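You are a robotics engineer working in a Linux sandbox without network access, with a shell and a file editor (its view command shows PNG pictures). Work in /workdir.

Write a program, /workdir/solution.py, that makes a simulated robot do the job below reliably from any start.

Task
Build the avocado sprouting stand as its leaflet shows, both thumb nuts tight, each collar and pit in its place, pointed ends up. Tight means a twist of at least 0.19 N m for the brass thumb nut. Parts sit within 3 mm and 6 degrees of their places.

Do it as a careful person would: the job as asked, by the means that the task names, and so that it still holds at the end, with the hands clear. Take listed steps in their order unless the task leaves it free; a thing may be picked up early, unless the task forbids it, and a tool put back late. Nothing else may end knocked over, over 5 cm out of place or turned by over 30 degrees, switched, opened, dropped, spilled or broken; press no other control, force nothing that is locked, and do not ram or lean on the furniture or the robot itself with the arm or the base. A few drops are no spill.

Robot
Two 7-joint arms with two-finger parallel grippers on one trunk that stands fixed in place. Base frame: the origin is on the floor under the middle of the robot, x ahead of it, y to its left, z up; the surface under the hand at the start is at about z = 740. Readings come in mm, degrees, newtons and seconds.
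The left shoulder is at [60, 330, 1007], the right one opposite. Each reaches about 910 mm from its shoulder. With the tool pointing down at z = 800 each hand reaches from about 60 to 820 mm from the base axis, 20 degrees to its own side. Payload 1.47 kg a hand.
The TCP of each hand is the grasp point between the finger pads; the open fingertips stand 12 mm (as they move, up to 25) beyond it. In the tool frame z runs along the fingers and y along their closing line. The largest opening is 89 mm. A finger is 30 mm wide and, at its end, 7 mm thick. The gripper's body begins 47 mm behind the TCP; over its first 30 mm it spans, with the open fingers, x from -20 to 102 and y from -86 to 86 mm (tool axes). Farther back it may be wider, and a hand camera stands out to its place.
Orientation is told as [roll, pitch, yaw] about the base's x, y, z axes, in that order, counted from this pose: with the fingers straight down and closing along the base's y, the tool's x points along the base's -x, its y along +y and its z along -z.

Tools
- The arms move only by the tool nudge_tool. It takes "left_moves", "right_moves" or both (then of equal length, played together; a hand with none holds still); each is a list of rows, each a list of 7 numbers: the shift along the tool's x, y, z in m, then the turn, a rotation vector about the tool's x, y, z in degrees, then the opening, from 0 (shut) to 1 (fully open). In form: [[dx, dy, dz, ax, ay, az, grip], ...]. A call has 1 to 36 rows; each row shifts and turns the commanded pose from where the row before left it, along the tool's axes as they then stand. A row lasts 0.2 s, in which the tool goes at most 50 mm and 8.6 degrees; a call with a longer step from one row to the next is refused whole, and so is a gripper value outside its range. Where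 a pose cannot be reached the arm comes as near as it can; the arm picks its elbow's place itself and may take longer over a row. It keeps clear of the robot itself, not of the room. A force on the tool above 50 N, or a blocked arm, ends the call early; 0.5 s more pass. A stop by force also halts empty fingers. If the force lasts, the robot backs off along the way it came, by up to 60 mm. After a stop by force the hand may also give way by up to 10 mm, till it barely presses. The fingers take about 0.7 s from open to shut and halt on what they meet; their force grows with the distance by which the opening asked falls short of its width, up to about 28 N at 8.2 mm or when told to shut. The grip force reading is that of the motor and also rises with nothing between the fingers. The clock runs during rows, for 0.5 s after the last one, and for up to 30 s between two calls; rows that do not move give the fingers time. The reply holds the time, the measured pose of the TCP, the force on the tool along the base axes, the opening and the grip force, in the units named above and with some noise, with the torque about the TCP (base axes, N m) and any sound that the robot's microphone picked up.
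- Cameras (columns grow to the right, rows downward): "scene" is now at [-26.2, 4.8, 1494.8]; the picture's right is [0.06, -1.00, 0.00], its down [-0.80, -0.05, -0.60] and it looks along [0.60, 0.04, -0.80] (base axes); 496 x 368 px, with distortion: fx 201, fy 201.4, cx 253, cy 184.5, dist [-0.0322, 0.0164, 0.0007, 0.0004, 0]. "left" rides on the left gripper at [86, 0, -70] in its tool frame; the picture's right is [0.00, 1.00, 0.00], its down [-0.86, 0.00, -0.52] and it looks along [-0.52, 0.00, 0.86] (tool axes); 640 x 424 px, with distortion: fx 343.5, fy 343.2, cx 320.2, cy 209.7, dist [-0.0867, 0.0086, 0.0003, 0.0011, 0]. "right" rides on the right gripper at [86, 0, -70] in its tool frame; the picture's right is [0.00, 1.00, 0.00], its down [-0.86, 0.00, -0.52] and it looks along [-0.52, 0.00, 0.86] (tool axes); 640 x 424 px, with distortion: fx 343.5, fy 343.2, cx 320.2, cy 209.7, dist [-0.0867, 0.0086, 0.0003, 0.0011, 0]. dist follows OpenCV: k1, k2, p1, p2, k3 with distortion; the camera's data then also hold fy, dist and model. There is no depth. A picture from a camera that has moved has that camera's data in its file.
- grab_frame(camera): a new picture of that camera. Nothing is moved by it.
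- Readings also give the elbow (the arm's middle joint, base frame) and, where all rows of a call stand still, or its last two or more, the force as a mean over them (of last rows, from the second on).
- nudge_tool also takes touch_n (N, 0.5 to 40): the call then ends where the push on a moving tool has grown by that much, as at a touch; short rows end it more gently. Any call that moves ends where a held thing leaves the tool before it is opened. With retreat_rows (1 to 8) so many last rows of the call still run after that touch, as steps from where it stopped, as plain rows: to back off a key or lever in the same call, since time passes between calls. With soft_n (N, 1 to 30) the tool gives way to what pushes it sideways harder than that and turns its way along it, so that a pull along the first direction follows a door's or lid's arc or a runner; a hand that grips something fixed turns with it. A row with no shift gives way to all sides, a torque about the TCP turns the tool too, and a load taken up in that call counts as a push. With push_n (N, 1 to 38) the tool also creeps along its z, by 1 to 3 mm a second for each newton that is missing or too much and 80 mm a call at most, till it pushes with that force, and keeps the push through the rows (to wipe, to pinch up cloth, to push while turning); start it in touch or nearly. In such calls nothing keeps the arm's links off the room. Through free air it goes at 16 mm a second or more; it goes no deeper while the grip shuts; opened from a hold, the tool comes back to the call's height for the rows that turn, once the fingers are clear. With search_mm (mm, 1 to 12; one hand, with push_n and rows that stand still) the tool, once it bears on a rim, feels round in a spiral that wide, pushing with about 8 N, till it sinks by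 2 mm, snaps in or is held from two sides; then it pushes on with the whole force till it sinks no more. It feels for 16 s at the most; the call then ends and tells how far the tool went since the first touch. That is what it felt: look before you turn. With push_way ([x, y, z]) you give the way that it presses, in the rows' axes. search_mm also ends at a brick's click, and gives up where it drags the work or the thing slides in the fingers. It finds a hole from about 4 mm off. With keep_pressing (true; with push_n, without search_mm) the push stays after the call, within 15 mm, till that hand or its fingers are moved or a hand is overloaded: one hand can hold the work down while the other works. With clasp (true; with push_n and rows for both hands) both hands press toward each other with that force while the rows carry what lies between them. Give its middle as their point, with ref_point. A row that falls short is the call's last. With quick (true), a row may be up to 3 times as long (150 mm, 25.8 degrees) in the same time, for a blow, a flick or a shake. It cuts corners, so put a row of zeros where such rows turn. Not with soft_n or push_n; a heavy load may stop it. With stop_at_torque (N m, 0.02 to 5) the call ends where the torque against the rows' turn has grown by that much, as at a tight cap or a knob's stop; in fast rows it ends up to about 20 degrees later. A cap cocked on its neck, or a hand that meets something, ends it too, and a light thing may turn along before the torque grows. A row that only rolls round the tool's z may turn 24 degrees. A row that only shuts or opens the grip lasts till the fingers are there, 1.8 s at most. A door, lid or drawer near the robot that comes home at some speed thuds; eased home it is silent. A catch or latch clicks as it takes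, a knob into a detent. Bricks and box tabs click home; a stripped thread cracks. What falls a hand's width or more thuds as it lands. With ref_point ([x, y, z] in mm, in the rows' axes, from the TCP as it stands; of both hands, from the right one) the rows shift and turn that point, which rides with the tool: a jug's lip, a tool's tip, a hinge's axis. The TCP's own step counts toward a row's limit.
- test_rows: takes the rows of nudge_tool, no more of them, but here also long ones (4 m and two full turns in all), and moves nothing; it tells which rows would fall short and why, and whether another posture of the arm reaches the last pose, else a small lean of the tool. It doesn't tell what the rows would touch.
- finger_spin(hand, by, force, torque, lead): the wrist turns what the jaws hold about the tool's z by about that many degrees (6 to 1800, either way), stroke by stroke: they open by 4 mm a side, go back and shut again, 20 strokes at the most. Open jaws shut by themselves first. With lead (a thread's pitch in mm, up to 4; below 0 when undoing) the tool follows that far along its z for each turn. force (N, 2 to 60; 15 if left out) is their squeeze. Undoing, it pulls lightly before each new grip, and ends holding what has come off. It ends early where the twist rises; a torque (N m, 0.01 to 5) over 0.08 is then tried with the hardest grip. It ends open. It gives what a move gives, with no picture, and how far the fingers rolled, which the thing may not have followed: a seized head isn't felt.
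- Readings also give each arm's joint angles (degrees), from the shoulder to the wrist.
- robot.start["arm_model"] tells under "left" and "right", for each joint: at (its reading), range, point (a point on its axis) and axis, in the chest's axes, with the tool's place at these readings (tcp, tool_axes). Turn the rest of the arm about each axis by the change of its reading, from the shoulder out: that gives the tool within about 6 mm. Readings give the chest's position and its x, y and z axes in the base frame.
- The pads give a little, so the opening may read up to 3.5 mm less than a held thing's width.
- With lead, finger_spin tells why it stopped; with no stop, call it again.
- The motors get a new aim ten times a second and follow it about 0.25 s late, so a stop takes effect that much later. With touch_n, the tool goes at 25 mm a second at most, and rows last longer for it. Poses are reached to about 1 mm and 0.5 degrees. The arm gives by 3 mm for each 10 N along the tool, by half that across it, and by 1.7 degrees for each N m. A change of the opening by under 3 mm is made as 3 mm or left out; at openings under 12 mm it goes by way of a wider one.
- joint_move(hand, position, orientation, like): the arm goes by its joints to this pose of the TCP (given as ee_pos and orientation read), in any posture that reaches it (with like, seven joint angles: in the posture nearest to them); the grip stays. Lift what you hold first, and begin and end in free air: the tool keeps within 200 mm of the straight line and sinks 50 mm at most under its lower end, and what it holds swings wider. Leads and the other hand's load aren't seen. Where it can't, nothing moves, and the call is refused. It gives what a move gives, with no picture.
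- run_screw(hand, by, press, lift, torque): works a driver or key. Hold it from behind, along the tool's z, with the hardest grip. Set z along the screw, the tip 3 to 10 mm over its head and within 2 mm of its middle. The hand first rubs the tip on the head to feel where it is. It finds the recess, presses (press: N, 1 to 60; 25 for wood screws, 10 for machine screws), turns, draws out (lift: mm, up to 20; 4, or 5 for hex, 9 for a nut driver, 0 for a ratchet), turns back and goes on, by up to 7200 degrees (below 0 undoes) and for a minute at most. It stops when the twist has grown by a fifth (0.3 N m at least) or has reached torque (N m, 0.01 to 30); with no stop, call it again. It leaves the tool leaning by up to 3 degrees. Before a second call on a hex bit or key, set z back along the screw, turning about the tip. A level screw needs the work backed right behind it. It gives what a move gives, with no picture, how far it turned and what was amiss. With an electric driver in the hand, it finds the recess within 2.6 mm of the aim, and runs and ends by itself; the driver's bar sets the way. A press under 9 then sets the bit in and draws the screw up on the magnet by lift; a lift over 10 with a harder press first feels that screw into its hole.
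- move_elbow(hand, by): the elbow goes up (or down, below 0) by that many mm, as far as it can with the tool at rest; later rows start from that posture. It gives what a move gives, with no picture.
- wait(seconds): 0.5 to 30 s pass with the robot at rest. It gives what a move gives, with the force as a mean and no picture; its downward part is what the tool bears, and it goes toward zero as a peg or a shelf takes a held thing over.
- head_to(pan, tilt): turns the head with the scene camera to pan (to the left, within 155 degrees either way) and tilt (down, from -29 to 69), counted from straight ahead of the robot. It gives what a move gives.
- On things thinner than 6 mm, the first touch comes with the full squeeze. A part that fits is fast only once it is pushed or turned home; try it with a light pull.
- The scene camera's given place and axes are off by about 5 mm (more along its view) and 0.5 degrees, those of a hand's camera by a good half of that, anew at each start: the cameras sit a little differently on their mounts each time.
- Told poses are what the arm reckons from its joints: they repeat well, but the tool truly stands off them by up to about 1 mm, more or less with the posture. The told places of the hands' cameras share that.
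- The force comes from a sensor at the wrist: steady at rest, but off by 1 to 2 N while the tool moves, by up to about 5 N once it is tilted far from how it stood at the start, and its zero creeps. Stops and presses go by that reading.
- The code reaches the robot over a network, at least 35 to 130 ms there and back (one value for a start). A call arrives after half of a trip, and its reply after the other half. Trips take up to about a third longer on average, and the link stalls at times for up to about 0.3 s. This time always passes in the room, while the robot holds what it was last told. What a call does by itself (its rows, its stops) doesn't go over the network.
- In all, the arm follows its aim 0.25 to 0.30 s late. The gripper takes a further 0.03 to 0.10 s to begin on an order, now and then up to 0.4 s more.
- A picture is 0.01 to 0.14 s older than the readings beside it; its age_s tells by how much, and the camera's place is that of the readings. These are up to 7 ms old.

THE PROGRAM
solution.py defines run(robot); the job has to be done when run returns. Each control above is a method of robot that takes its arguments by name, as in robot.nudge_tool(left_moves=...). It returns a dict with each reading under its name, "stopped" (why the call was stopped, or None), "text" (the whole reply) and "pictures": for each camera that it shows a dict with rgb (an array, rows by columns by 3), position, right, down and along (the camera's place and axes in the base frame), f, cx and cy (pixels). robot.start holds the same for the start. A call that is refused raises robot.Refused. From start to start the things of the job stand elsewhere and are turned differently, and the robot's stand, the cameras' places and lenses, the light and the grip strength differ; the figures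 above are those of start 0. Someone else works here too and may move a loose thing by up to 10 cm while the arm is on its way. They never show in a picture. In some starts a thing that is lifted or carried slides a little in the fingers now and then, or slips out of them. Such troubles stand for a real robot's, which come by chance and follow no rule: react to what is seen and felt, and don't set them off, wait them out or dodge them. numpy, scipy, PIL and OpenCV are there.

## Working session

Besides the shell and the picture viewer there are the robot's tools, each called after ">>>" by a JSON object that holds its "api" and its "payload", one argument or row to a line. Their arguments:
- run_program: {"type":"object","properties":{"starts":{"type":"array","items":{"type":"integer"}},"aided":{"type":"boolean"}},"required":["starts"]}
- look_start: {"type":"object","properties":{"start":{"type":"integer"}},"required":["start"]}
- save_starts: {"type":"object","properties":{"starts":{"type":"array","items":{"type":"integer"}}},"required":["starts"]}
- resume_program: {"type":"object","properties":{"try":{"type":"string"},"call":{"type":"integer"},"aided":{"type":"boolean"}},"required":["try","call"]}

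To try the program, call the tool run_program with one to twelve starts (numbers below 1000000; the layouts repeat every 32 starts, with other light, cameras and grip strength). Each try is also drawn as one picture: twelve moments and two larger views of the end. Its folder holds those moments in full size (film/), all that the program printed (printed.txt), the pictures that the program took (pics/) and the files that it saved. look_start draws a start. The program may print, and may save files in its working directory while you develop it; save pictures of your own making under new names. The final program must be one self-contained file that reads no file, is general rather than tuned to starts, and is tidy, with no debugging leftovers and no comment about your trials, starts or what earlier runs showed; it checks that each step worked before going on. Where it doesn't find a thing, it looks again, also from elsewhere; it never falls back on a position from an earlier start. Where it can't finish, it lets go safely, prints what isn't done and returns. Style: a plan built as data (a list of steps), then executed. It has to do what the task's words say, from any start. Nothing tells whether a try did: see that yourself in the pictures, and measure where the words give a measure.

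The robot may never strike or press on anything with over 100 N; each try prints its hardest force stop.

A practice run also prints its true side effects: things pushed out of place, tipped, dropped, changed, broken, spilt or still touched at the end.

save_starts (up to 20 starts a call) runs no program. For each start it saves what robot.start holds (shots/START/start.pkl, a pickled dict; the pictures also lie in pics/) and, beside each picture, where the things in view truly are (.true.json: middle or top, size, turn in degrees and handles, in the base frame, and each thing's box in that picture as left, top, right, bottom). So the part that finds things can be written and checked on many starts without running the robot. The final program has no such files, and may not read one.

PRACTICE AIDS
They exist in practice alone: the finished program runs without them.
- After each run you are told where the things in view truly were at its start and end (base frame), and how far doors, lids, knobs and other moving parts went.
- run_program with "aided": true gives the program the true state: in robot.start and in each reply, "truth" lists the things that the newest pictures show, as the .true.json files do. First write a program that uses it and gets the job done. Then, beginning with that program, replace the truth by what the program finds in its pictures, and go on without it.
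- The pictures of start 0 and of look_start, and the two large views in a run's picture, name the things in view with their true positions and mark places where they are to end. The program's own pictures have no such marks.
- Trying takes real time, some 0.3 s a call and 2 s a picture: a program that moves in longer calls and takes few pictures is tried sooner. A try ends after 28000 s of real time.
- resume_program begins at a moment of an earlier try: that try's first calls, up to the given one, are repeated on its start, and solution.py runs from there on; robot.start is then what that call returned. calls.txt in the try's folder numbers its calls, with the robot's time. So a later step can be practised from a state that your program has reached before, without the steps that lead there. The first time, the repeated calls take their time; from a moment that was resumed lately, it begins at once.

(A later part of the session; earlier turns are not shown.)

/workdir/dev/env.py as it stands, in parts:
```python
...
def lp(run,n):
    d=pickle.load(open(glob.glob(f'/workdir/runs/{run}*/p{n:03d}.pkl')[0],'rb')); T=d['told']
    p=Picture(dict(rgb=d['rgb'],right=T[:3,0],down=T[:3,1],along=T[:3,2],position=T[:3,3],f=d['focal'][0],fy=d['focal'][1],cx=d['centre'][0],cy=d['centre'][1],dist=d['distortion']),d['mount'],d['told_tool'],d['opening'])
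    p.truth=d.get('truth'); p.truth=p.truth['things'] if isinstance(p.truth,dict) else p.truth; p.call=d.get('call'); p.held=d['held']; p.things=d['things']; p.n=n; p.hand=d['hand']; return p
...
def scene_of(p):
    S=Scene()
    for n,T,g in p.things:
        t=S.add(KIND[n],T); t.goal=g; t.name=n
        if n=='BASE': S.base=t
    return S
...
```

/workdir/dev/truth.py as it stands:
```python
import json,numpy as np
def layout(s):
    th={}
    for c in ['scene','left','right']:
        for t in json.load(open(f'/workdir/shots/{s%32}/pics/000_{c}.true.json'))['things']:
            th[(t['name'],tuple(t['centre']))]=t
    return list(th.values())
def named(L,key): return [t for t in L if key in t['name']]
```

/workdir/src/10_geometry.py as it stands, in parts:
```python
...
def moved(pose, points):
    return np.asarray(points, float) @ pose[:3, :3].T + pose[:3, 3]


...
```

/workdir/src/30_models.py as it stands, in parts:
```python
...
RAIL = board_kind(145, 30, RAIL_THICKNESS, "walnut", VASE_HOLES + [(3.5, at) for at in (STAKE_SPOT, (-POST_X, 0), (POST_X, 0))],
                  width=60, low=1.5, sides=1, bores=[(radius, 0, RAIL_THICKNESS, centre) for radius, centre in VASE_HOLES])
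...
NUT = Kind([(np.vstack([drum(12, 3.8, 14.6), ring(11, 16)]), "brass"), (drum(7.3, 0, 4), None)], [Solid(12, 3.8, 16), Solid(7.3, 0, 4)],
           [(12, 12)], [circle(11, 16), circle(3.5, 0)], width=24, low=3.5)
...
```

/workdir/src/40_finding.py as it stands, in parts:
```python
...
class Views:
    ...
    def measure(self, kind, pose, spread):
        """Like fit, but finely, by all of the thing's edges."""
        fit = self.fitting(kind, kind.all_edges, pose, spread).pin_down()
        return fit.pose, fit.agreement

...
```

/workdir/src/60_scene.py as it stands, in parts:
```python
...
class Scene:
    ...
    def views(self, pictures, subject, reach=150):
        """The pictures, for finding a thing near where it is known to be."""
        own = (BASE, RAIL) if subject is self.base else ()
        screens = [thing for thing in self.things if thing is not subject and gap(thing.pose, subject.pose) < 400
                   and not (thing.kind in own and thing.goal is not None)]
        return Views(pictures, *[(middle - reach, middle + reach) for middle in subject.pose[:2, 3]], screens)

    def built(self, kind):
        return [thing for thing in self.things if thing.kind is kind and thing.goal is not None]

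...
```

```bash
cd /workdir && cat src/30_models.py | sed -n '60,207p'; grep -n "def measure" -A22 src/40_finding.py; grep -n "def as_supposed" -A16 src/40_finding.py; grep -n "def study" -A16 src/40_finding.py
```

```text
                         + [ring(46, z, count=12) for z in (-180, -210, -240, -270)])


@functools.lru_cache(maxsize=None)
def gripper_cloud(opening):
    return np.vstack(finger_pieces(opening, 8) + [GRIPPER_BODY])


def creases(half_x, half_y, low, high):
    """The twelve edges of a box."""
    foot, top = rectangle(half_x, half_y, low), rectangle(half_x, half_y, high)
    return [loop_edges(foot, "any", 3.0), loop_edges(top, "any", 3.0)] + [
        loop_edges(np.array(ends), "any", 6.0) for ends in zip(foot, top)]


def circle(radius, z, centre=(0.0, 0.0)):
    return loop_edges(ring(radius, z, centre, 72 if radius > 8 else 24), "any", 5.0)


class Kind:
    """What a sort of thing looks like and how it is held.

    pieces: its convex pieces, each with the colour layer that shows it (or None).
    solids: the room that it takes up. foliage: the room that its leaves may take up.
    slices: (height, half sizes) of level cuts through it, to find it by.
    lines: its creases and rims.
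    rims: outlines of dark holes in its upper face. bores: (radius, from, to, centre) of holes to see through.
    width: its width between the pads. low: the height on it that the fingers reach down to.
    sides: in how many turns about its axis it is the same (0 if round).
    seen: the least merit of a fit that shows it; glimpsed: the same where it is expected.
    """

    def __init__(self, pieces, solids, slices=(), lines=(), rims=(), bores=(), width=0.0, low=0.0, sides=0, spacing=1.5,
                 layer=None, foliage=(), seen=0.9, glimpsed=0.9):
        self.pieces, self.slices, self.lines, self.rims, self.bores = pieces, slices, lines, rims, bores
        self.solids = [*solids, *foliage]
        self.width, self.low, self.sides, self.spacing = width, low, sides, spacing
        self.seen, self.glimpsed = seen, glimpsed
        self.layer = layer or pieces[0][1]
        self.height = max(points[:, 2].max() for points, _ in pieces)
        self.core, self.cloud = (np.vstack([solid.cloud() for solid in group]) for group in (solids, self.solids))
        self.middle = PIT_BELLY if self.layer == "pit" else (pieces[0][0][:, 2].min() + pieces[0][0][:, 2].max()) / 2

    @property
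    def stands(self):
        """Whether it stands safely on the bare table."""
        return self.layer != "pit" and self.height < 3 * self.width

    def rest(self, posture):
        """Its pose on a level, with its middle over the origin: upright, on its side and pointing along x, or upside down."""
        return frame(((0, 0, 0), (-self.middle, 0, self.width / 2), (0, 0, self.height))[posture], rotation((0, 90 * posture, 0)))

    def settled(self, pose):
        """The pose in which it rests on the table if it nearly does so at this one; else this pose."""
        posture, middle = posture_of(pose), moved(pose, (0, 0, self.middle))
        rest = flat(*middle[:2], TABLE, heading(pose[:, 2 * (posture == 1)])) @ self.rest(posture)
        near = angle_between(pose[:3, 2], rest[:3, 2]) < 8 and -8 < middle[2] - moved(rest, (0, 0, self.middle))[2] < 3
        return rest if near and self.layer != "pit" and posture else pose

    def reversed(self, pose):
        """The pose with the thing turned end for end in the same room."""
        return pose @ frame((0, 0, 2 * self.middle), rotation((0, 180, 0)))

    def shape(self, pose):
        return [moved(pose, points) for points, _ in self.pieces]

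    def outline(self, picture, pose):
        edges = outline_edges(picture, pose, self.pieces, self.spacing)
        eye = moved(inverse(pose), picture.eye)
        for corners in self.rims:
            if eye[2] > corners[0, 2] + 15:
                edges.append(loop_edges(corners, "dark", 1.0, 1.5 if len(corners) == 4 else 0.0))
        for radius, low, high, centre in self.bores:
            bore = loop_edges(ring(radius, high, centre, 48), self.layer, 4.0, inward=False)
            wall_in_view = np.sum((bore.points[:, :2] - centre) * (eye - bore.points)[:, :2], 1) < 0
            bore.points[wall_in_view, 2] = low
            through = bore.points + (eye - bore.points) * ((low + high - 2 * bore.points[:, 2:]) / (eye[2] - bore.points[:, 2:]))
            edges.append(bore.where(np.linalg.norm(through[:, :2] - centre, axis=1) < radius))
        return edges

    def all_edges(self, picture, pose):
        """Its outline, with the creases and rims that it does not hide itself."""
        edges, eye = self.outline(picture, pose), moved(inverse(pose), picture.eye)
        for line in self.lines:
            sight = line.points + np.geomspace(2, 120, 16)[:, None, None] * unit(eye - line.points)
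            depths = np.min([solid.distances(sight.reshape(-1, 3), np.eye(4)) for solid in self.solids], 0)
            edges.append(line.where((depths.reshape(sight.shape[:2]) > -0.5).all(0) | (self.layer == "glass")))
        return edges


def collar_kind(colour):
    return Kind([(drum(28, SPIGOT, COLLAR_HEIGHT), colour), (drum(19.5, 0, SPIGOT), None)],
                [Solid(28, SPIGOT, COLLAR_HEIGHT), Solid(19.5, 0, SPIGOT)], [(15, 27)],
                [circle(28, COLLAR_HEIGHT), circle(28, SPIGOT), circle(22, COLLAR_HEIGHT), circle(19.5, 0), circle(11, 0)],
                width=56, low=3.5)


def pit_kind(root, stem, leaves):
    """Root and shoot grow crooked, so only their nearer halves count as its outline."""
    pieces = [(np.vstack([ring(radius, z, count=24) for z, radius in PIT_PROFILE]), "pit")]
    solids = [Solid(12, 0, 6), Solid(17.5, 6, 27), Solid(12, 27, 43)]
    if stem:
        pieces += [(drum(2, -root / 2, 0), "root"), (drum(1.8, 43, 43 + stem / 2), "stem"),
                   (drum(2, -root, -root / 2), None), (drum(1.8, 43 + stem / 2, 43 + stem), None)]
        solids += [Solid(4, -root, 0), Solid(4, 43, 43 + stem)]
    if leaves:
        pieces.append((drum(leaves / 2, 43 + stem, 58 + stem), None))
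    return Kind(pieces, solids, [(PIT_BELLY, 16)], width=35, foliage=[Solid(leaves, 43 + stem, 63 + stem)] if leaves else [])


def board_kind(half_x, half_y, height, layer="pine", circles=(), **more):
    return Kind([(block(half_x, half_y, 0, height), layer)], [Solid((half_x, half_y), 0, height)], [(height, (half_x, half_y))],
                creases(half_x, half_y, 0, height) + [circle(radius, height, centre) for radius, centre in circles],
                **{"sides": 2, "spacing": 3.0, **more})


VASE_HOLES = [(BORE, (x, 0)) for x in (-VASE_X, 0, VASE_X)]
LEAFLET_FACE = frame((0, -10, 0), rotation((-28, 0, 0)))
LEAFLET = Kind([(moved(LEAFLET_FACE, block(210, 0.5, 0, 297)), "paper")],
               [Solid((210, 4), 0, 297, LEAFLET_FACE), Solid((140, 70), 0, 100, frame((0, 115, 0)))],
               [(0, (210, 10))], sides=1, spacing=6.0)
REST = board_kind(141, 39, 6)
REST.solids += [Solid((5, 39), 6, 17.5, frame((x, 0, 0))) for x in (-110, 110)]
HOLDER = board_kind(48, 20, 20, width=40, low=8)
RACK = board_kind(100, 25.5, 52, width=51, low=40)
BASE = board_kind(147, 42, BASE_HEIGHT, "walnut", VASE_HOLES, width=84, low=3, sides=1,
                  rims=[rectangle(7.25, 7.25, BASE_HEIGHT, (x, 0)) for x in (-POST_X, POST_X)]
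                  + [ring(3.5, BASE_HEIGHT, STAKE_SPOT, 16)])
RAIL = board_kind(145, 30, RAIL_THICKNESS, "walnut", VASE_HOLES + [(3.5, at) for at in (STAKE_SPOT, (-POST_X, 0), (POST_X, 0))],
                  width=60, low=1.5, sides=1, bores=[(radius, 0, RAIL_THICKNESS, centre) for radius, centre in VASE_HOLES])
STAND = Kind([*BASE.pieces, (block(145, 30, RAIL_Z, RAIL_TOP), "walnut")], [*BASE.solids, Solid((145, 30), RAIL_Z, RAIL_TOP)],
             BASE.slices, BASE.lines + [Edges(line.points + RAIL_Z * UP, line.tangents, "any") for line in RAIL.lines[:-2]],
             bores=[(radius, RAIL_Z, RAIL_TOP, centre) for radius, centre in VASE_HOLES],
             width=62, low=RAIL_Z - 3, sides=1, spacing=3.0)
STAND_ROOM = Solid((147, 36), 0, RAIL_TOP)
POST = Kind([(block(9.8, 9.8, TENON, POST_SHOULDER), "dark"), (block(6.8, 6.8, 1, TENON), "any"),
             (drum(3, POST_SHOULDER, POST_HEIGHT), "any")],
            [Solid((7, 7), 0, TENON), Solid((10, 10), TENON, POST_SHOULDER), Solid(3, POST_SHOULDER, POST_HEIGHT)],
            [(30, 10), (50, 10), (68, 10)], creases(9.8, 9.8, TENON, POST_SHOULDER), width=20, low=48, sides=4, layer="walnut")
NUT = Kind([(np.vstack([drum(12, 3.8, 14.6), ring(11, 16)]), "brass"), (drum(7.3, 0, 4), None)], [Solid(12, 3.8, 16), Solid(7.3, 0, 4)],
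           [(12, 12)], [circle(11, 16), circle(3.5, 0)], width=24, low=3.5)
VASE = Kind([(drum(23, 0, VASE_HEIGHT), "glass")], [Solid(23, 0, VASE_HEIGHT)], [(5, 22), (50, 22), (97, 22)],
            [circle(23, VASE_HEIGHT)], width=46, low=78, spacing=2.5)
STAKE = Kind([(drum(3, 0, STAKE_LENGTH), "bamboo")], [Solid(3, 0, STAKE_LENGTH)], [], [circle(3, 0), circle(3, STAKE_LENGTH)],
             width=6, low=176, spacing=2.5, seen=1.15, glimpsed=0.7)
COLLARS = {colour: collar_kind(colour) for colour in ("white", "teal", "yellow")}
PITS = {"bare": pit_kind(0, 0, 0), "sprouted": pit_kind(26, 24, 0), "leafy": pit_kind(39, 58, 23)}
STOCK = {POST: 2, RAIL: 1, NUT: 2, VASE: 3, STAKE: 1, **dict.fromkeys([*COLLARS.values(), *PITS.values()], 1)}
131:    def measure(self, kind, pose, spread):
132-        """Like fit, but finely, by all of the thing's edges."""
133-        fit = self.fitting(kind, kind.all_edges, pose, spread).pin_down()
134-        return fit.pose, fit.agreement
135-
136-    def study(self, kind, pose, spread):
137-        """First fit, then measure. Gives the pose and its merit, which is high if the thing is there."""
138-        rough, by_colour = self.fit(kind, pose, spread, (12, 6, 3, 2))
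139-        pose, by_edges = self.measure(kind, rough if by_colour > 0.3 else pose, np.minimum(spread, 1.5))
140-        return pose, by_edges + (by_colour if by_colour > 0.12 else 0.0)
141-
142-    def as_supposed(self, kind, pose):
143-        """Study a thing with its height and lean as supposed, unless it clearly looks otherwise."""
144-        tight, free = (self.study(kind, kind.settled(pose), spread) for spread in ((3, 3, 0.02, 0.02, 0.02, 4), (5, 5, 6, 8, 8, 8)))
145-        return free if free[1] > tight[1] + 0.1 and np.vstack(kind.shape(free[0]))[:, 2].min() > TABLE - 3 else tight
146-
147-    def find(self, kind, foot=TABLE, count=1, yaws=(0,), least=0.24, **fitting):
148-        """The poses of up to so many upright things of a kind, as far as their outlines bear them out."""
149-        fits = []
150-        for score, guess in self.guesses(kind.layer, kind.slices, foot, count + 3, yaws):
151-            turns = (0, 30, 60) if kind.sides == 4 else (0,)
152-            pose, agreement = max((self.fit(kind, guess @ flat(0, 0, 0, yaw), **fitting) for yaw in turns), key=second)
153-            fits.append((pose, score * math.sqrt(agreement)))
142:    def as_supposed(self, kind, pose):
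143-        """Study a thing with its height and lean as supposed, unless it clearly looks otherwise."""
144-        tight, free = (self.study(kind, kind.settled(pose), spread) for spread in ((3, 3, 0.02, 0.02, 0.02, 4), (5, 5, 6, 8, 8, 8)))
145-        return free if free[1] > tight[1] + 0.1 and np.vstack(kind.shape(free[0]))[:, 2].min() > TABLE - 3 else tight
146-
147-    def find(self, kind, foot=TABLE, count=1, yaws=(0,), least=0.24, **fitting):
148-        """The poses of up to so many upright things of a kind, as far as their outlines bear them out."""
149-        fits = []
150-        for score, guess in self.guesses(kind.layer, kind.slices, foot, count + 3, yaws):
151-            turns = (0, 30, 60) if kind.sides == 4 else (0,)
152-            pose, agreement = max((self.fit(kind, guess @ flat(0, 0, 0, yaw), **fitting) for yaw in turns), key=second)
153-            fits.append((pose, score * math.sqrt(agreement)))
154-        found = []
155-        for pose, merit in sorted(fits, key=second, reverse=True):
156-            if merit > least and all(gap(pose, other) > kind.width - 4 for other in found):
157-                found.append(pose)
158-        return found[:count]
136:    def study(self, kind, pose, spread):
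137-        """First fit, then measure. Gives the pose and its merit, which is high if the thing is there."""
138-        rough, by_colour = self.fit(kind, pose, spread, (12, 6, 3, 2))
139-        pose, by_edges = self.measure(kind, rough if by_colour > 0.3 else pose, np.minimum(spread, 1.5))
140-        return pose, by_edges + (by_colour if by_colour > 0.12 else 0.0)
141-
142-    def as_supposed(self, kind, pose):
143-        """Study a thing with its height and lean as supposed, unless it clearly looks otherwise."""
144-        tight, free = (self.study(kind, kind.settled(pose), spread) for spread in ((3, 3, 0.02, 0.02, 0.02, 4), (5, 5, 6, 8, 8, 8)))
145-        return free if free[1] > tight[1] + 0.1 and np.vstack(kind.shape(free[0]))[:, 2].min() > TABLE - 3 else tight
146-
147-    def find(self, kind, foot=TABLE, count=1, yaws=(0,), least=0.24, **fitting):
148-        """The poses of up to so many upright things of a kind, as far as their outlines bear them out."""
149-        fits = []
150-        for score, guess in self.guesses(kind.layer, kind.slices, foot, count + 3, yaws):
151-            turns = (0, 30, 60) if kind.sides == 4 else (0,)
152-            pose, agreement = max((self.fit(kind, guess @ flat(0, 0, 0, yaw), **fitting) for yaw in turns), key=second)
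```

```bash
cd /workdir && cat > dev/t_rail.py <<'E'
exec(open('/workdir/dev/env.py').read())
run=sys.argv[1]
for grp in sys.argv[2:]:
    P=[lp(run,int(n)) for n in grp.split(',')]
    S=scene_of(P[-1]); rail=S.built(RAIL)[0]
    out=[]
    for t in [rail]+S.built(NUT):
        T=S.base.pose@t.goal
        v=S.views(P,t)
        pose,ag=v.measure(t.kind,T,(1,1,3,0.05,1.5,0.3) if t is rail else (1.5,1.5,3,.05,.05,1))
        ends=[(moved(pose,(x,0,0))-moved(T,(x,0,0)))[2] for x in ((-130,130) if t is rail else (0,))]
        out.append(f'{t.name} ag{ag:.2f} dz{np.array(ends)}')
    print(grp,*out)
E
grep -n "meas STAND p\[[0-9]*, " runs/032_start286/log.txt | cut -c1-60; python dev/t_rail.py 032_start286 120,121 122 137,138,139 140 141 142,143 144,145 146,147
```

```text
417:    meas STAND p[86, 87] ag0.83 at[656.3 159.7 740.1] d[
449:    meas STAND p[92, 93] ag0.80 at[656.3 159.2 740.1] d[
493:    meas STAND p[101, 102] ag0.81 at[656.3 159.3 740.1] 
570:    meas STAND p[117, 118] ag0.76 at[656.1 159.2 740.1] 
692:    meas STAND p[142, 143] ag0.88 at[657.2 160.4 740.1] 
697:    meas STAND p[144, 145] ag0.83 at[657.1 160.1 740.1] 
702:    meas STAND p[146, 147] ag0.75 at[657.7 160.3 740.1] 
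120,121 RAIL ag0.00 dz[0. 0.] NUT ag0.00 dz[0.] NUT ag0.00 dz[0.]
122 RAIL ag0.96 dz[0.69 0.74] NUT ag0.73 dz[2.12] NUT ag0.00 dz[0.]
137,138,139 RAIL ag0.72 dz[-1.88 -1.67] NUT ag0.00 dz[0.] NUT ag0.90 dz[-1.04]
140 RAIL ag0.84 dz[2.6  2.82] NUT ag0.76 dz[-0.38] NUT ag1.00 dz[0.22]
141 RAIL ag0.87 dz[3.43 2.84] NUT ag0.88 dz[-0.58] NUT ag0.00 dz[0.]
142,143 RAIL ag0.87 dz[0.51 0.55] NUT ag0.84 dz[0.62] NUT ag0.00 dz[0.]
144,145 RAIL ag0.82 dz[1.2  0.87] NUT ag0.91 dz[-0.25] NUT ag0.00 dz[0.]
146,147 RAIL ag0.78 dz[1.61 1.  ] NUT ag0.28 dz[0.] NUT ag0.84 dz[2.49]
```

```bash
cd /workdir && sed -n '1,343p' src/70_planning.py
```

```text
# ---------------------------------------------------------------- planning

TIP_IN_VIEW = (-20, -10, 0, 10, 20, 30, 60)
DETOURS = ((0, 0, 0), (0, 120, 0), (0, -70, 0), (0, 0, 45), (45, 0, 0))
THIN = STAKE, POST, PITS["sprouted"], PITS["leafy"]
HANDLES = {RAIL: (0, 20, 39), RACK: (0, 20, 40, 60, 80), BASE: (0, 20, 40, 60, 80), HOLDER: (0, 30), STAND: (120, 135)}


def grip_on(kind, pitch, along=0.0, lying=False):
    """The tool's pose in a part's frame when it holds the part with this pitch."""
    cos, sin = math.cos(math.radians(pitch)), abs(math.sin(math.radians(pitch)))
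    aside = -np.clip(pitch / 4, -7, 7) if kind.height < 30 else 0.0
    if lying:
        along += math.copysign(max(0.0, 10 * sin + 15 * cos + 0.5 - kind.width / 2), pitch)
    turn = tool_turn(0, pitch)
    return frame((along, 0, kind.low + 10 * cos + (15 - abs(aside)) * sin) - turn @ (aside, 0, finger_reach(kind.width) - 10), turn)


def pinch_on(kind, pitch, aside, inset, skew=0.0):
    """Like grip_on, with the part's middle this far from the pads' centre line and from their end."""
    turn = rotation((skew, 0, 0)) @ tool_turn(0, pitch)
    return frame((0, 0, kind.middle) - turn @ (aside, 0, finger_reach(kind.width) - 1.5 - inset), turn)


def grip_across(kind, pitch, height, depth):
    """Like grip_on, for a part on its side: at this height on it, with the pads reaching so far past its axis at the most."""
    turn = tool_turn(0, pitch)
    along = math.copysign(max(0.0, 10 * abs(turn[0, 2]) + 15 * abs(turn[2, 2]) - depth), pitch)
    return frame((along, 0, height) - turn @ (0, 0, finger_reach(kind.width) - 10), turn)


def either_way(sizes):
    return [value for size in sizes for value in sorted({size, -size}, reverse=True)]


def cheapest(options):
    return min(filter(None, options), key=lambda option: option.cost, default=None)


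def tightness(distances):
    """What it costs to pass things at these distances."""
    return sum((12 - room) ** 2 / 10 + 20 / room - 20 / 12 if room >= 0.5 else math.inf for room in distances if room < 12)


class Grip:
    """A way to hold a part: the tool's pose in the part's frame, the turns about its axis to try and a cost of its own."""

    def __init__(self, tool, turns, cost=0.0, only_carries=False):
        self.tool, self.turns, self.cost = tool, turns, cost
        self.sets_upright = not only_carries and tool[2, 2] < -0.1 and abs(tool[2, 1]) < 0.1


@functools.lru_cache(maxsize=None)
def grips(kind, posture):
    if kind in HANDLES:
        return [Grip(flat(0, 0, higher, turn) @ grip_on(kind, pitch, along), (0,), (abs(along) - HANDLES[kind][0]) / 4 + 10 * higher)
                for higher in (0, 2) for along in either_way(HANDLES[kind]) for turn in (0, 180)
                for pitch in either_way((0, 15, 30, 45) if kind is STAND else (0, 15))]
    turns = range(0, 360, 90 if kind.sides else 10 if posture == 1 else 15)
    pitches = (60, 50, 70, 40, 80) if posture else (0, 10, 20, 30, 40)
    if kind.layer == "pit":
        pitches = (*pitches, 100, 110, 120, 130, 140, 150) if posture else (40, 50, 60, 70) if kind is PITS["leafy"] else pitches
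        behind_leaves = (40, 50) if kind is PITS["leafy"] else ()
        return [Grip(pinch_on(kind, pitch, -np.sign(pitch * (90 - abs(pitch))) * (15 - inset), inset, skew), turns,
                     cost + abs(skew) + 40 * (pitch in behind_leaves) + 5 * (pitch < 10))
                for inset, skews, cost in ((2.7, (0,), 0), (1.2, (0,), 20), (2.7, (15, 30), 10), (-0.3, (0,), 50))
                for skew in either_way(skews) if posture or not skew for pitch in either_way(pitches)]
    if posture and kind.height < 30:
        turning = [Grip(pinch_on(kind, pitch, aside, 3.0), turns, abs(aside)) for aside in either_way((0, 4, 8, 11))
                   for pitch in either_way((55, 60, 35, 30, 90) if posture == 1 else (150, 145, 125, 120))]
        return turning + [Grip(kind.rest(2) @ grip.tool, turns) for grip in grips(kind, 0) if posture == 2]
    if kind is STAKE:
        raising = [Grip(frame((0, 0, -24 * lying)) @ grip_on(kind, pitch, lying=lying), turns,
                        60 * (lying > posture) + 50 * (pitch not in TIP_IN_VIEW))
                   for lying in (False, True)[posture > 0:] for pitch in either_way(range(30 * lying, 71, 10))]
    else:
        raising = [Grip(grip_on(kind, pitch, lying=posture > 0), turns) for pitch in either_way(pitches)]
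    heights = kind.middle + {POST: 17, VASE: 32, STAKE: 42}.get(kind, 0) * np.array(either_way((0, 1, 2) if kind is STAKE else (0, 1)))
    depths = {kind.width / 2 - 0.5: 0, **{POST: {5.0: 15, -1.0: 25}, VASE: {5.0: 15}}.get(kind, {})}
    return raising + [Grip(grip_across(kind, pitch, height, depth), turns, cost + abs(height - kind.middle) / 4, only_carries=True)
                      for depth, cost in depths.items() if posture for height in heights for pitch in either_way((90, 70, 110, 50, 130))]


class Stance:
    """One way for a hand to be at a part: the tool's pose, how wide the fingers are and which way they leave."""

    def __init__(self, cost, turn, tool, opening, way):
        self.cost, self.turn, self.tool, self.opening, self.way = cost, turn, tool, opening, way


class Move:
    """How one hand takes a part up and sets it down, in its place (final) or on the table."""

    def __init__(self, part, goal, hand, grip, pick, place):
        self.part, self.goal, self.hand, self.grip, self.pick, self.place = part, goal, hand, grip, pick, place
        self.cost = grip.cost + pick.cost + place.cost
        self.final = True


class Planner:
    EASY = 70.0
    HOPELESS = 170.0

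    def __init__(self, scene, hands):
        self.scene, self.hands = scene, hands
        self.answers = {}

    def rise(self, part, pose):
        """How far a part has to go up from a pose to be free."""
        cloud = moved(pose, part.kind.core)
        return next((z for z in range(10, 130, 4) if self.scene.clearance(cloud + z * UP, part) > 8), 130)

    def in_the_way(self, part, pose):
        """The loose parts that lie in or over a part's room at this pose. What only touches it where it is does not count."""
        cloud = moved(pose, part.kind.core) + np.arange(0, 90, 8)[:, None, None] * UP
        touching = self.scene.distances(cloud[0], part) if pose is part.pose else {}
        return [thing for thing, distance in self.scene.distances(cloud[1:].reshape(-1, 3), part).items()
                if distance < min(touching.get(thing, 0.0), 0.0) - 1 and thing.movable and thing.pose[2, 3] > pose[2, 3] - thing.kind.width
                and not (part.kind is RAIL and thing.kind in COLLARS.values())]

    def crowding(self, part, pose, tool, opening, way):
        """What it costs to bring the gripper this way to this pose and to close it there."""
        sweep = np.array([0, 12, 30, 60])[:, None, None] * way
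        points = moved(tool, gripper_cloud(round(opening))) + sweep
        room = [3 * (points[0, :, 2].min() - TABLE - 1)]
        for thing, distance in self.scene.distances(points.reshape(-1, 3), part, 16.0).items() if room[0] > 0.5 else ():
            if distance > 2 and thing.kind in THIN:
                cloud = (moved(thing.pose, thing.kind.cloud) - sweep).reshape(-1, 3)
                distance = min(distance, *(solid.distance(cloud, tool) for solid in GRIPPER_SOLIDS))
            room.append(distance - 2 * (thing.goal is None))
        if part.kind is PITS["leafy"]:
            room.append(part.kind.solids[-1].distance(points.reshape(-1, 3), pose))
        if part.kind.height > 60:
            room.append(part.kind.solids[-1 - (part.kind is PITS["leafy"])].distance(
                points[:, -len(GRIPPER_BODY):].reshape(-1, 3), pose) + 4)
        if min(room) < 0.5 or self.scene.clearance(moved(tool, gripper_cloud(round(part.kind.width))), part) < -0.6:
            return math.inf
        return tightness(room)

    def reachable(self, hand, pose, grip, rise):
        """The turns in which a hand can hold a part at this pose and lift it, each as (effort, turn, tool), the easiest first."""
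        options = []
        for turn in grip.turns:
            tool = pose @ flat(0, 0, 0, turn) @ grip.tool
            slant = angle_between(tool[:3, 2], -UP)
            if slant < (82 if tool[2, 3] > TABLE + 150 else 72):
                spare, twist = hand.spare_reach(shifted(tool, rise * UP)), abs(hand.twist(tool))
                if spare > 4 and twist < (150 if slant < 25 else 110):
                    options.append(((slant / 12) ** 2 + (twist / 60) ** 2 + 60 / spare, turn, tool))
        return sorted(options, key=lambda option: option[0])

    def stance(self, hand, part, pose, grip, rise, limit):
        """The best stance of a hand at a part in this pose that costs less than limit, or None."""
        question = hand, part, pose.tobytes(), grip, tuple(thing.pose.tobytes() for thing in self.scene.things if thing is not part)
        tried, best = self.answers.get(question, (0.0, None))
        if not best and limit > tried:
            bound = limit
            for effort, turn, tool in self.reachable(hand, pose, grip, rise):
                effort += tightness([self.scene.headroom(hand.forearm(tool), part)]) if effort < bound - 0.5 else 0.0
                for room, narrowness in ((22, 0), (12, 3)):
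                    opening = min(part.kind.width + room, FULL_OPENING)
                    for way in (UP, -tool[:3, 2])[:1 + (tool[2, 2] > -0.99)]:
                        if effort + narrowness < bound - 0.5:
                            cost = effort + narrowness + self.crowding(part, pose, tool, opening, way)
                            if cost < bound:
                                best, bound = Stance(cost, turn, tool, opening, way), cost
            self.answers[question] = limit, best
        return best if best and best.cost < limit else None

    def transfer(self, part, goal, upright_tool=False, limit=HOPELESS):
        """The best way to take a part from where it is to a goal with one hand, or None."""
        if self.in_the_way(part, part.pose) or self.in_the_way(part, goal):
            return None
        rises = self.rise(part, part.pose), self.rise(part, goal)
        best = None
        for grip in grips(part.kind, posture_of(part.pose)):
            usable = tilt(goal) > 45 or grip.sets_upright and (grip.tool[2, 2] < -0.999 or not upright_tool)
            for hand in self.hands if usable else ():
                pick = self.stance(hand, part, part.pose, grip, rises[0], limit - grip.cost)
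                place = pick and self.stance(hand, part, goal, grip, rises[1], limit - grip.cost - pick.cost)
                if place:
                    best = Move(part, goal, hand, grip, pick, place)
                    limit = best.cost
        return best

    def hardship(self, part, limit=HOPELESS):
        """What it costs at the least to take a part up; the limit if that is not less."""
        rise = self.rise(part, part.pose)
        for grip in () if self.in_the_way(part, part.pose) else grips(part.kind, posture_of(part.pose)):
            for hand in self.hands:
                stance = self.stance(hand, part, part.pose, grip, rise, limit - grip.cost)
                limit = grip.cost + stance.cost if stance else limit
        return limit

    def can_be_taken(self, part, limit=HOPELESS):
        return self.hardship(part, limit) < limit

    def shove(self, board, measure, worth):
        """The slide of a board that brings a measure of hardship lowest, if that is under worth; or None."""
        start, load = board.pose, [board, *self.scene.riders(board)]
        cloud = moved(start, board.kind.solids[0].cloud(5))
        present = self.scene.distances(cloud, board)
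        best = None
        for length, way in itertools.product((SHOVE / 2, SHOVE, 1.7 * SHOVE, 2.5 * SHOVE), range(0, 360, 30)):
            step = length * compass(way)
            goal = shifted(start, step)
            swept = self.scene.distances(np.vstack([cloud + step * share for share in (0.25, 0.5, 0.75, 1)]), board)
            if ((gap(goal, board.home) < SHOVE + 1 or board is self.scene.base) and self.scene.inland(goal[None, :3, 3]) > 50
                    and all(room > min(present.get(thing, 4), 4) - 0.5 for thing, room in swept.items() if thing not in load)):
                with self.scene.carried(board, goal):
                    rest = measure(worth) + length / 4 + max(0.0, 150 - self.scene.inland(goal[None, :3, 3])) / 5
                move = rest < worth and self.slide(board, goal)
                if move:
                    best, worth, move.final, move.cost = move, rest, False, move.cost + rest
        return best

    def slide(self, board, goal):
        """The best way to grip a board and slide it to a goal, or None."""
        best, limit = None, self.HOPELESS
        held = Thing(STAND, board.pose) if self.scene.kind_of(board) is STAND else board
        for grip in grips(held.kind, 0):
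            for hand in self.hands:
                pick = self.stance(hand, held, board.pose, grip, 0, limit - grip.cost)
                with self.scene.carried(board, goal):
                    place = pick and self.stance(hand, held, goal, grip, 0, limit - grip.cost - pick.cost)
                if place:
                    best = Move(board, goal, hand, grip, pick, place)
                    limit = best.cost
        return best

    @staticmethod
    def rests(part, posture, x, y):
        """The poses in which a part may be set down at a spot. A small one that is turned over is let go of just above it."""
        lift = TURNING_ROOM * (posture != posture_of(part.pose) and part.kind.height < 30)
        yaws = range(0, 360, 45) if posture == 1 else (heading(part.pose[:, 0]),)
        return [flat(x, y, TABLE + lift, yaw) @ part.kind.rest(posture) for yaw in yaws]

    def free_spots(self, part, posture, shun):
        """Poses on the open table, far from those to shun, where a part can be set down; the roomiest first."""
        spots = []
        for x in range(360, 721, 40):
            for y in range(-400, 401, 40):
                bare = (np.linalg.norm(self.scene.clutter - (x, y), axis=1) > 90).all()
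                far = all(gap(frame((x, y, 0)), other) > 150 for other in shun)
                for pose in self.rests(part, posture, x, y) if bare and far else ():
                    cloud = moved(pose, part.kind.cloud)
                    room = min([self.scene.inland(cloud[::5]) - 30, 70, *self.scene.distances(cloud, part, 70.0).values()])
                    if room > 15:
                        spots.append((pose, room - math.hypot(x - 500, y) / 12))
        return [pose for pose, _ in sorted(spots, key=second, reverse=True)]

    def aside(self, part, onward, shun=(), limit=math.inf):
        """A move to a free spot on the table, with the cost of going on from there; None if that is not under the limit.

        A fallen part is turned toward upright on the way. Where that is hard, it may be carried as it lies.
        """
        present = posture_of(part.pose)
        best = self.relay(part, max(present - 1, int(not part.kind.stands)), onward, shun, limit)
        if present and part.kind.stands and (not best or best.cost > self.EASY):
            return self.relay(part, present, onward, shun, best.cost - 35 if best else limit) or best
        return best

    def relay(self, part, posture, onward, shun, limit):
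        start, found, least = part.pose, [], self.hardship(part) + 20
        for spot in self.free_spots(part, posture, shun)[:120] if least < min(limit, self.HOPELESS) else ():
            part.pose = spot
            rest = onward()
            part.pose = start
            move = rest is not None and self.transfer(part, spot, limit=min(limit - rest - 20, self.HOPELESS))
            if move:
                move.final, move.cost = False, move.cost + rest + 20
            if move or rest is not None and least + rest > limit - 20:
                found.append(move)
            if len(found) > 5 or move and move.cost < self.EASY:
                break
        return cheapest(found)

    def unblocked(self, parts, own_move, places=(), depth=2):
        """The best move that one of these parts has or, if it has no good one, the move of a thing that is in its way."""
        best = cheapest(map(own_move, parts))
        for part in parts if depth and (not best or best.cost > 2 * self.EASY) else ():
            for other in self.scene.neighbours((part.pose, *places), part)[:4]:
                self.scene.things.remove(other)
                freed = own_move(part)
                self.scene.things.append(other)
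                if freed and (not best or freed.cost + 40 < best.cost):
                    shun = part.pose, freed.goal, self.scene.base.pose
                    best = cheapest([best, self.unblocked([other], lambda thing: self.aside(thing, lambda: freed.cost, shun),
                                                          depth=0 if best else depth - 1)])
            present = self.hardship(part)
            for board in self.scene.boards(part) if present > self.EASY and (not best or best.part is part or not best.part.kind.stands) else ():
                best = self.shove(board, lambda limit: self.hardship(part, limit), present - 30) or best
        return best

    def next_move(self, parts, goal, upright_tool):
        """The move that best brings one of these parts nearer to the goal, straight or by way of the table."""

        def onward(part):
            posture = posture_of(part.pose)
            if posture and part.kind.height < 30:
                turns = (self.transfer(part, pose) for pose in self.rests(part, posture - 1, *part.pose[:2, 3]))
                return next((move.cost + 30 * posture for move in turns if move and move.cost < self.EASY), None)
            move = self.transfer(part, goal, upright_tool)
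            return move and move.cost

        def own_move(part):
            move = self.transfer(part, goal, upright_tool)
            if move and move.cost < self.EASY or self.in_the_way(part, goal):
                return move
            return self.aside(part, lambda: onward(part), limit=move.cost if move else math.inf) or move

        self.answers.clear()
        return cheapest(self.transfer(part, goal, upright_tool, self.EASY) for part in parts) or self.unblocked(parts, own_move, (goal,))

    def room_making(self, places):
        """A move for a part that the growing stand would hem in, or None."""
        base = self.scene.base
        self.answers.clear()

        def remoteness(_):
            tools = [base.pose @ place.goal @ frame((0, 0, 30), TOOL_DOWN) for place in places if place.kind is NUT]
            return 4 * max(0.0, 40 - min(max(hand.spare_reach(tool) for hand in self.hands) for tool in tools))

        nearer = remoteness(0) > 120 and self.shove(base, remoteness, remoteness(0))
        if nearer:
            return nearer
        for part in [thing for thing in self.scene.things if thing.movable]:
            first = next(index for index, place in enumerate(places) if place.kind is part.kind)

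            def onward():
                with self.scene.filled(places[:first]):
                    move = self.transfer(part, base.pose @ places[first].goal, part.kind is NUT)
                return move and move.cost

            cloud = moved(part.pose, part.kind.cloud)
            if BASE.solids[0].distance(cloud, base.pose) < 90:
                with self.scene.filled(places[:first]):
                    free = self.can_be_taken(part, self.EASY / 2) and STAND_ROOM.distance(cloud, base.pose) > 0
                move = not free and self.unblocked([part], lambda thing: self.aside(thing, onward))
                if move:
                    return move
        return None
```

```bash
cd /workdir && grep -E "STEP|TROUBLE|LOWER|MOVE|EXAM|STOCK" runs/032_start263/log.txt | awk '/^STEP 0/{f=1} f' | awk 'NR<6 || /STEP 13/{g=1} NR>=6&&!/STEP 13/&&!h{g=0} /STEP 13/{h=1} g' | cut -c1-260 | head -50; echo ------; grep -E "STEP|TROUBLE|LOWER|MOVE|EXAM|STOCK" runs/032_start266/log.txt | awk 'NR<8 || /STEP 9/{g=1} NR>=8&&!/STEP 9/&&!h{g=0} /STEP 9/{h=1} g' | cut -c1-260 | head -40
```

```text
STEP 0 the post at the NEW end t81.4 cpu 17
STOCK [('LEAFLET', 804, -108, 740), ('LEAFLET', 806, 747, 740), ('BASE', 630, -124, 740), ('RAIL', 439, -265, 754), ('POST', 483, 153, 745), ('POST', 510, 104, 745), ('HOLDER', 497, 129, 740), ('RACK', 714, -401, 741), ('bare', 715, -391, 788), ('sprouted', 70
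  NO MOVE
STEP 0 the post at the NEW end t128.7 cpu 21
STOCK [('LEAFLET', 804, -108, 740), ('LEAFLET', 806, 747, 740), ('BASE', 630, -124, 740), ('RAIL', 439, -265, 754), ('POST', 483, 153, 745), ('POST', 510, 104, 745), ('HOLDER', 497, 129, 740), ('RACK', 714, -401, 741), ('bare', 715, -391, 788), ('sprouted', 70
STEP 13 the leafy pit t885.4 cpu 49
  MOVE RACK [ 714.1 -401.2  740.5] right final=False to [ 679.5 -381.2  740.5] cost 25 [-100.   -0.    0.] c3 [-100.   -0.    0.] c3
EXAMINED leafy True [ 780.5 -406.4  758.9] [ 0.1 -1.  -0.1] 
  MOVE leafy [ 780.5 -406.4  758.9] right final=False to [600.  183.  757.5] cost 95 [99. 16.  0.] c8 [-90.  20.   0.] c5
TROUBLE the part slipped out of the fingers
STOCK [('LEAFLET', 804, -108, 740), ('LEAFLET', 806, 747, 740), ('BASE', 630, -124, 740), ('HOLDER', 497, 129, 740), ('RACK', 680, -384, 741), ('REST', 505, -102, 741), ('STAKE', 664, -468, 752), ('leafy', 714, -433, 761)] [array([ 5.6,  1.9,  0.7, -0.1, -0.3,
EXAMINED leafy True [ 713.8 -433.9  760.6] [ 0.2 -0.9 -0.2] 
  NO MOVE
TROUBLE no hand can get at the part
EXAMINED leafy True [ 714.  -433.8  761.2] [ 0.2 -0.9 -0.2] 
EXAMINED STAKE True [ 664.3 -466.6  751.2] [0. 0. 1.] 
  NO MOVE
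TROUBLE no hand can get at the part
EXAMINED leafy True [ 713.9 -433.8  761.1] [ 0.2 -0.9 -0.2] 
EXAMINED STAKE True [ 664.6 -466.3  751.1] [0. 0. 1.] 
  NO MOVE
TROUBLE no hand can get at the part
EXAMINED leafy True [ 714.  -433.7  761.1] [ 0.2 -1.  -0.2] 
EXAMINED STAKE True [ 664.5 -466.6  750.8] [0. 0. 1.] 
  NO MOVE
TROUBLE no hand can get at the part
EXAMINED leafy True [ 714.  -433.7  761.1] [ 0.2 -1.  -0.2] 
EXAMINED STAKE True [ 664.8 -466.8  751. ] [-0.  0.  1.] 
  NO MOVE
TROUBLE no hand can get at the part
EXAMINED leafy True [ 713.9 -433.8  761.2] [ 0.2 -0.9 -0.2] 
EXAMINED STAKE True [ 664.5 -466.8  750.7] [-0.  0.  1.] 
  NO MOVE
TROUBLE no hand can get at the part
EXAMINED leafy True [ 713.9 -433.7  760.9] [ 0.2 -0.9 -0.2] 
EXAMINED STAKE True [ 664.4 -466.7  750.6] [-0.  0.  1.] 
  NO MOVE
TROUBLE no hand can get at the part
EXAMINED leafy True [ 713.8 -433.7  761.2] [ 0.2 -1.  -0.2] 
EXAMINED STAKE True [ 664.6 -466.7  751. ] [-0.  0.  1.] 
  NO MOVE
TROUBLE no hand can get at the part
TROUBLE no hand can get at the part
------
STOCK [('LEAFLET', 806, 38, 740), ('BASE', 646, 41, 740), ('RAIL', 431, -124, 757), ('POST', 455, 294, 744), ('POST', 450, 239, 744), ('HOLDER', 452, 266, 740), ('RACK', 734, -223, 741), ('bare', 733, -213, 788), ('sprouted', 735, -273, 788), ('STAKE', 736, -3
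STEP 0 the post at the NEW end t81.5 cpu 16
  NO MOVE
STEP 0 the post at the NEW end t81.5 cpu 16
  MOVE POST [449.7 238.5 744.1] left final=True to [646.  170.7 747. ] cost 3 [83. -0.  0.] c2 [-180.    0.    0.] c1
LOWER POST True pecks 10 [4.4 0.  1.2] tilt 0.2
TROUBLE the part does not sit right
STEP 9 the teal collar t848.7 cpu 45
  MOVE teal [ 868.9 -312.7  739.9] right final=True to [646.1  40.9 848. ] cost 28 [-135.   40.   -0.] c17 [-135.   40.   -0.] c11
TROUBLE the part is not where it was seen
STOCK [('LEAFLET', 806, 38, 740), ('BASE', 646, 41, 740), ('HOLDER', 452, 266, 740), ('RACK', 734, -223, 741), ('bare', 733, -213, 788), ('sprouted', 735, -273, 788), ('STAKE', 736, -308, 752), ('leafy', 912, -203, 757), ('yellow', 405, -114, 740), ('REST', 53
EXAMINED teal True [ 918.9 -329.1  739.3] [0. 0. 1.] 
  NO MOVE
TROUBLE no hand can get at the part
EXAMINED teal True [ 919.  -329.8  740.1] [0. 0. 1.] 
EXAMINED leafy True [ 911.4 -203.   758.1] [0.7 0.7 0. ] 
  NO MOVE
TROUBLE no hand can get at the part
EXAMINED teal True [ 919.1 -329.9  740. ] [0. 0. 1.] 
EXAMINED leafy True [ 910.8 -203.1  758.1] [0.7 0.7 0. ] 
  NO MOVE
TROUBLE no hand can get at the part
EXAMINED teal True [ 919.2 -329.8  739.8] [0. 0. 1.] 
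EXAMINED leafy True [ 911.2 -203.   758.3] [0.7 0.7 0. ] 
  NO MOVE
TROUBLE no hand can get at the part
EXAMINED teal True [ 919.  -329.7  739.9] [0. 0. 1.] 
EXAMINED leafy True [ 910.8 -203.2  758.3] [ 0.7  0.7 -0. ] 
  NO MOVE
TROUBLE no hand can get at the part
EXAMINED teal True [ 918.6 -330.   740.3] [0. 0. 1.] 
EXAMINED leafy True [ 911.  -202.8  758.6] [ 0.7  0.7 -0. ] 
  NO MOVE
TROUBLE no hand can get at the part
EXAMINED teal True [ 919.  -330.   739.5] [0. 0. 1.] 
EXAMINED leafy True [ 910.9 -203.1  758.6] [ 0.7  0.7 -0. ] 
  NO MOVE
TROUBLE no hand can get at the part
EXAMINED teal True [ 919.  -330.2  740. ] [0. 0. 1.] 
EXAMINED leafy True [ 911.4 -203.1  758. ] [ 0.7  0.7 -0. ] 
```

```bash
cd /workdir && cat dev/t_now.py; cat dev/show.py; grep -n "STEP 13" -A60 runs/032_start263/log.txt | grep -v "study" | cut -c1-200 | head -60
```

```text
# t_now.py RUN pic step [n]: plan from the things noted with a picture
import sys; sys.argv,A=sys.argv[:1],sys.argv[1:]
__name__='x'; exec(open('/workdir/dev/t_plan.py').read())
def state(run,n):
    d=pickle.load(open(sorted(glob.glob(f'/workdir/runs/{run}*/s[0-9]*.pkl'))[-1],'rb')); S=Scene(list(PARTS.values())); S.table=d['table']; S.clutter=d['clutter']
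    for name,T,g in lp(run,n if n>0 else pics(run)[n]).things:
        t=S.add(KIND[name],T)
        if g is not None: t.goal=[p.goal for p in PARTS.values() if p.kind is t.kind and np.allclose(p.goal,g)][0]
        if name=='BASE': S.base=t
    return S
if len(A)>2:
    S=state(A[0],int(A[1])); print(plan(S,int(A[2]),int(A[2])+(int(A[3]) if len(A)>3 else 1),room=False,verbose=True))
# show.py run cols scale n1 n2 .. [-o] (-o: overlay believed poses)
exec(open('/workdir/dev/env.py').read())
a=[x for x in sys.argv[1:] if x!='-o']; ims=[]; sc=float(a[2])
for n in a[3:]:
    r=a[0]
    if ':' in n: r,n=n.split(':')
    p=lp(r,int(n)); im=cv2.resize(p.rgb[:,:,::-1].copy(),None,fx=sc,fy=sc,interpolation=cv2.INTER_CUBIC if sc>=1 else cv2.INTER_AREA)
    if '-o' in sys.argv:
        for nm,T in [(t[0],t[1]) for t in p.things]+([(p.held[0],p.tool@p.held[1])] if p.held else []):
            if ((moved(T,KIND[nm].cloud)-p.eye)@p.pose[:3,2]).min()<10: continue
            for e in KIND[nm].all_edges(p,T):
                for u in p.pixels(moved(T,e.points[::2])):
                    u=((u+.5)*sc).astype(int)
                    if 0<=u[0]<im.shape[1] and 0<=u[1]<im.shape[0]: im[u[1],u[0]]=(0,255,0)
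    cv2.putText(im,str(n),(4,16),0,.6,(0,0,255),2); ims.append(im)
tile(ims,int(a[1]))
463:STEP 13 the leafy pit t885.4 cpu 49
464-  MOVE RACK [ 714.1 -401.2  740.5] right final=False to [ 679.5 -381.2  740.5] cost 25 [-100.   -0.    0.] c3 [-100.   -0.    0.] c3
465-  #334 t912 r nudge_ n10  p[ 714.7 -401.1  857.9] a[-99.5   0.1  -0.1] F[-0.1 -0.4  0.1] w73.7  q[ -8  44   2  72  -2  64 -86]
467-  #336 t913 r nudge_ n1  p[ 715.3 -401.2  843.5] a[-99.4   0.1   0.1] F[-0.3 -0.4  0.4] w73.7  
468-  #337 t915 r nudge_ n1 {'touch_n': 6} p[ 714.1 -401.2  802.7] a[-99.4   0.1  -0. ] F[-0.4 -0.5  0.3] w73.7  
470-  #339 t917 r nudge_ n2  p[ 713.7 -401.3  802.9] a[-99.9   0.1  -0.1] F[-2.4  0.1  0.7] w51.9  
471-  #340 t920 r nudge_ n11 {'touch_n': 15} p[ 680.  -380.6  801.7] a[-99.9   0.1   0. ] F[-0.4 -0.7  0. ] w51.9  q[ -7  40   3  88  -2  52 -84]
472-  #341 t922 r nudge_ n2  p[ 679.9 -380.5  802.6] a[-99.9   0.1   0. ] F[-0.4 -0.6  0.2] w72.9  
473-  #342 t924 r nudge_ n3  p[ 679.1 -380.9  857.2] a[-99.9   0.1   0. ] F[-0.1 -0.5  0.4] w72.9  
475-  #344 t926 r nudge_ n6  p[ 714.1 -439.1  985.3] a[-89.6  -0.   -0.1] F[-0.5 -1.   0.1] w88.9  
476-  #346 t930 r nudge_ n18  p[ 749.3 -445.   835.1] a[170.6  -0.1   0. ] F[-0.1 -0.3  0.1] w88.9  q[ -4  58 -12  52  11  71  -4]
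477-  #348 t936 r nudge_ n22  p[ 749.5 -444.2  836.3] a[70.8  0.  -0.2] F[-0.2 -0.3  0.6] w88.9  q[  2  59 -24  52  22  72  91]
486-EXAMINED leafy True [ 780.5 -406.4  758.9] [ 0.1 -1.  -0.1] 
487-  MOVE leafy [ 780.5 -406.4  758.9] right final=False to [600.  183.  757.5] cost 95 [99. 16.  0.] c8 [-90.  20.   0.] c5
488-  #350 t947 r nudge_ n7  p[ 780.9 -406.   828.5] a[98.7 16.4 -0. ] F[-0.2 -0.4 -0.3] w56.9  
490-  #352 t949 r nudge_ n1  p[ 780.  -405.8  813.5] a[98.7 16.4 -0. ] F[-0.2 -0.4 -0.3] w56.9  
491-  #353 t951 r nudge_ n1 {'touch_n': 6} p[ 779.9 -406.2  773.7] a[98.7 16.4 -0. ] F[-0.1 -0.4 -0.1] w56.9  
493-  #355 t953 r nudge_ n2  p[ 779.8 -406.4  773.6] a[98.7 16.4 -0. ] F[-0.3 -0.7  0.2] w34.7  
494-    hold p115 (1.5, 0.05, 0.05) ag0.87 [-0.1  0.  -0.  -0.   0.  -0.2]
495-    hold p115 (4, 5, 6) ag0.88 [-0.  -0.   0.3 -0.1  1.9 -0.2]
496-    hold p115 (0.05, 5, 3) ag0.88 [ 0.  -0.   0.  -0.1  0.3  0. ]
497-  #357 t954 r nudge_ n1  p[ 780.4 -405.5  784.5] a[98.7 16.4 -0.1] F[ 0.1 -0.4 -0.5] w34.7  
498-  #358 t957 r nudge_ n32  p[ 753.6 -406.   958.1] a[98.7 16.4 -0. ] F[-0.1 -0.4 -0.4] w25.0 STOP row 5: the held thing left the tool q[ 11  52 -28  47   6  80  75]
499-       right joints allow a turn about the tool's z of: [110.0, -260.0] | heard: thud | stopped in row 5 (right hand): the held thing left the tool; the commanded pose is now the measured one M [0
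500-TROUBLE the part slipped out of the fingers
501-  #359 t958 r nudge_ n3  p[ 746.5 -405.6 1013. ] a[98.7 16.4 -0. ] F[-0.3 -0.6 -0.3] w25.0  
502-  #360 t962 r nudge_ n12  p[ 340.7 -469.5 1071.2] a[159.8  15.1   0.1] F[-0.2 -0.6 -0.1] w25.0  q[ 20 -56 -30 140 -30  78  22]
503-  #361 t964 l nudge_ n5  p[ 372.8  389.9 1045.9] a[180.   30.9   0.1] F[-0.1  0.3 -0.2] w88.9  
504-  #363 t967 l nudge_ n9  p[ 663.3  389.  1047.1] a[179.9  31.   -0.2] F[-0.4  0.3  0. ] w88.9  q[  4   4 -11 112   7  34 -11]
505-  #365 t969 l nudge_ n9  p[ 611.7  109.3 1046.1] a[179.9  31.1  -0.3] F[-0.3  0.2 -0.1] w88.9  q[ 20   3   5 111 -21  39  38]
506-  #367 t972 l nudge_ n7  p[ 371.7  109.3 1045.7] a[179.9  31.2  -0.2] F[-0.4  0.1 -0.4] w88.9  
507-  #369 t975 l nudge_ n11  p[ 341.2  468.8 1069.6] a[-160.2   14.9    0.1] F[-0.2  0.   0.2] w88.9  q[ 13 -53 -26 141 -25  75  17]
508-  #370 t978 r nudge_ n5  p[ 372.2 -390.3 1046. ] a[-180.    30.9   -0.1] F[ 0.2 -1.  -0.4] w88.9  
509-  #372 t979 r nudge_ n4  p[ 412.  -330.  1046.2] a[-180.    30.9    0. ] F[ 0.  -1.3 -0.4] w88.9  
510-  #373 t981 r joint_ n0  p[ 412.3 -330.2 1046.2] a[179.9  30.8   0.1] F[ 0.1 -1.2 -0.4] w88.9  
511-  #374 t984 r nudge_ n9  p[ 661.7 -389.1 1046.3] a[180.   31.1   0. ] F[ 0.3 -1.1 -0.3] w88.9  q[  1   4  -8 112   7  34 -11]
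512-  #376 t987 r nudge_ n9  p[ 611.2 -109.3 1046.4] a[-179.9   31.2   -0. ] F[ 0.  -1.  -0.3] w88.9  q[ 17   3   8 112 -21  39  38]
513-  #378 t989 r nudge_ n7  p[ 371.3 -109.9 1045.4] a[-179.9   31.2   -0. ] F[ 0.5 -1.  -0.4] w88.9  
514-STOCK [('LEAFLET', 804, -108, 740), ('LEAFLET', 806, 747, 740), ('BASE', 630, -124, 740), ('HOLDER', 497, 129, 740), ('RACK', 680, -384, 741), ('REST', 505, -102, 741), ('STAKE', 664, -468, 752), 
515-  #380 t994 r nudge_ n18  p[ 707.3 -471.8  987.4] a[67.6 -0.2  0. ] F[-0.1 -0.4  0.8] w88.9  q[-11  43  -3  51   2  86  99]
516-  #382 t998 r nudge_ n15  p[ 707.5 -472.6  986.6] a[167.6   0.    0. ] F[ 0.1 -0.5  0. ] w88.9  q[-18  44  11  51  -8  86   3]
517-  #384 t1001 r nudge_ n15  p[ 707.8 -472.5  987.1] a[-92.3   0.1   0.2] F[-0.2 -0.5  0.2] w88.9  q[-25  45  26  51 -18  86 -93]
```

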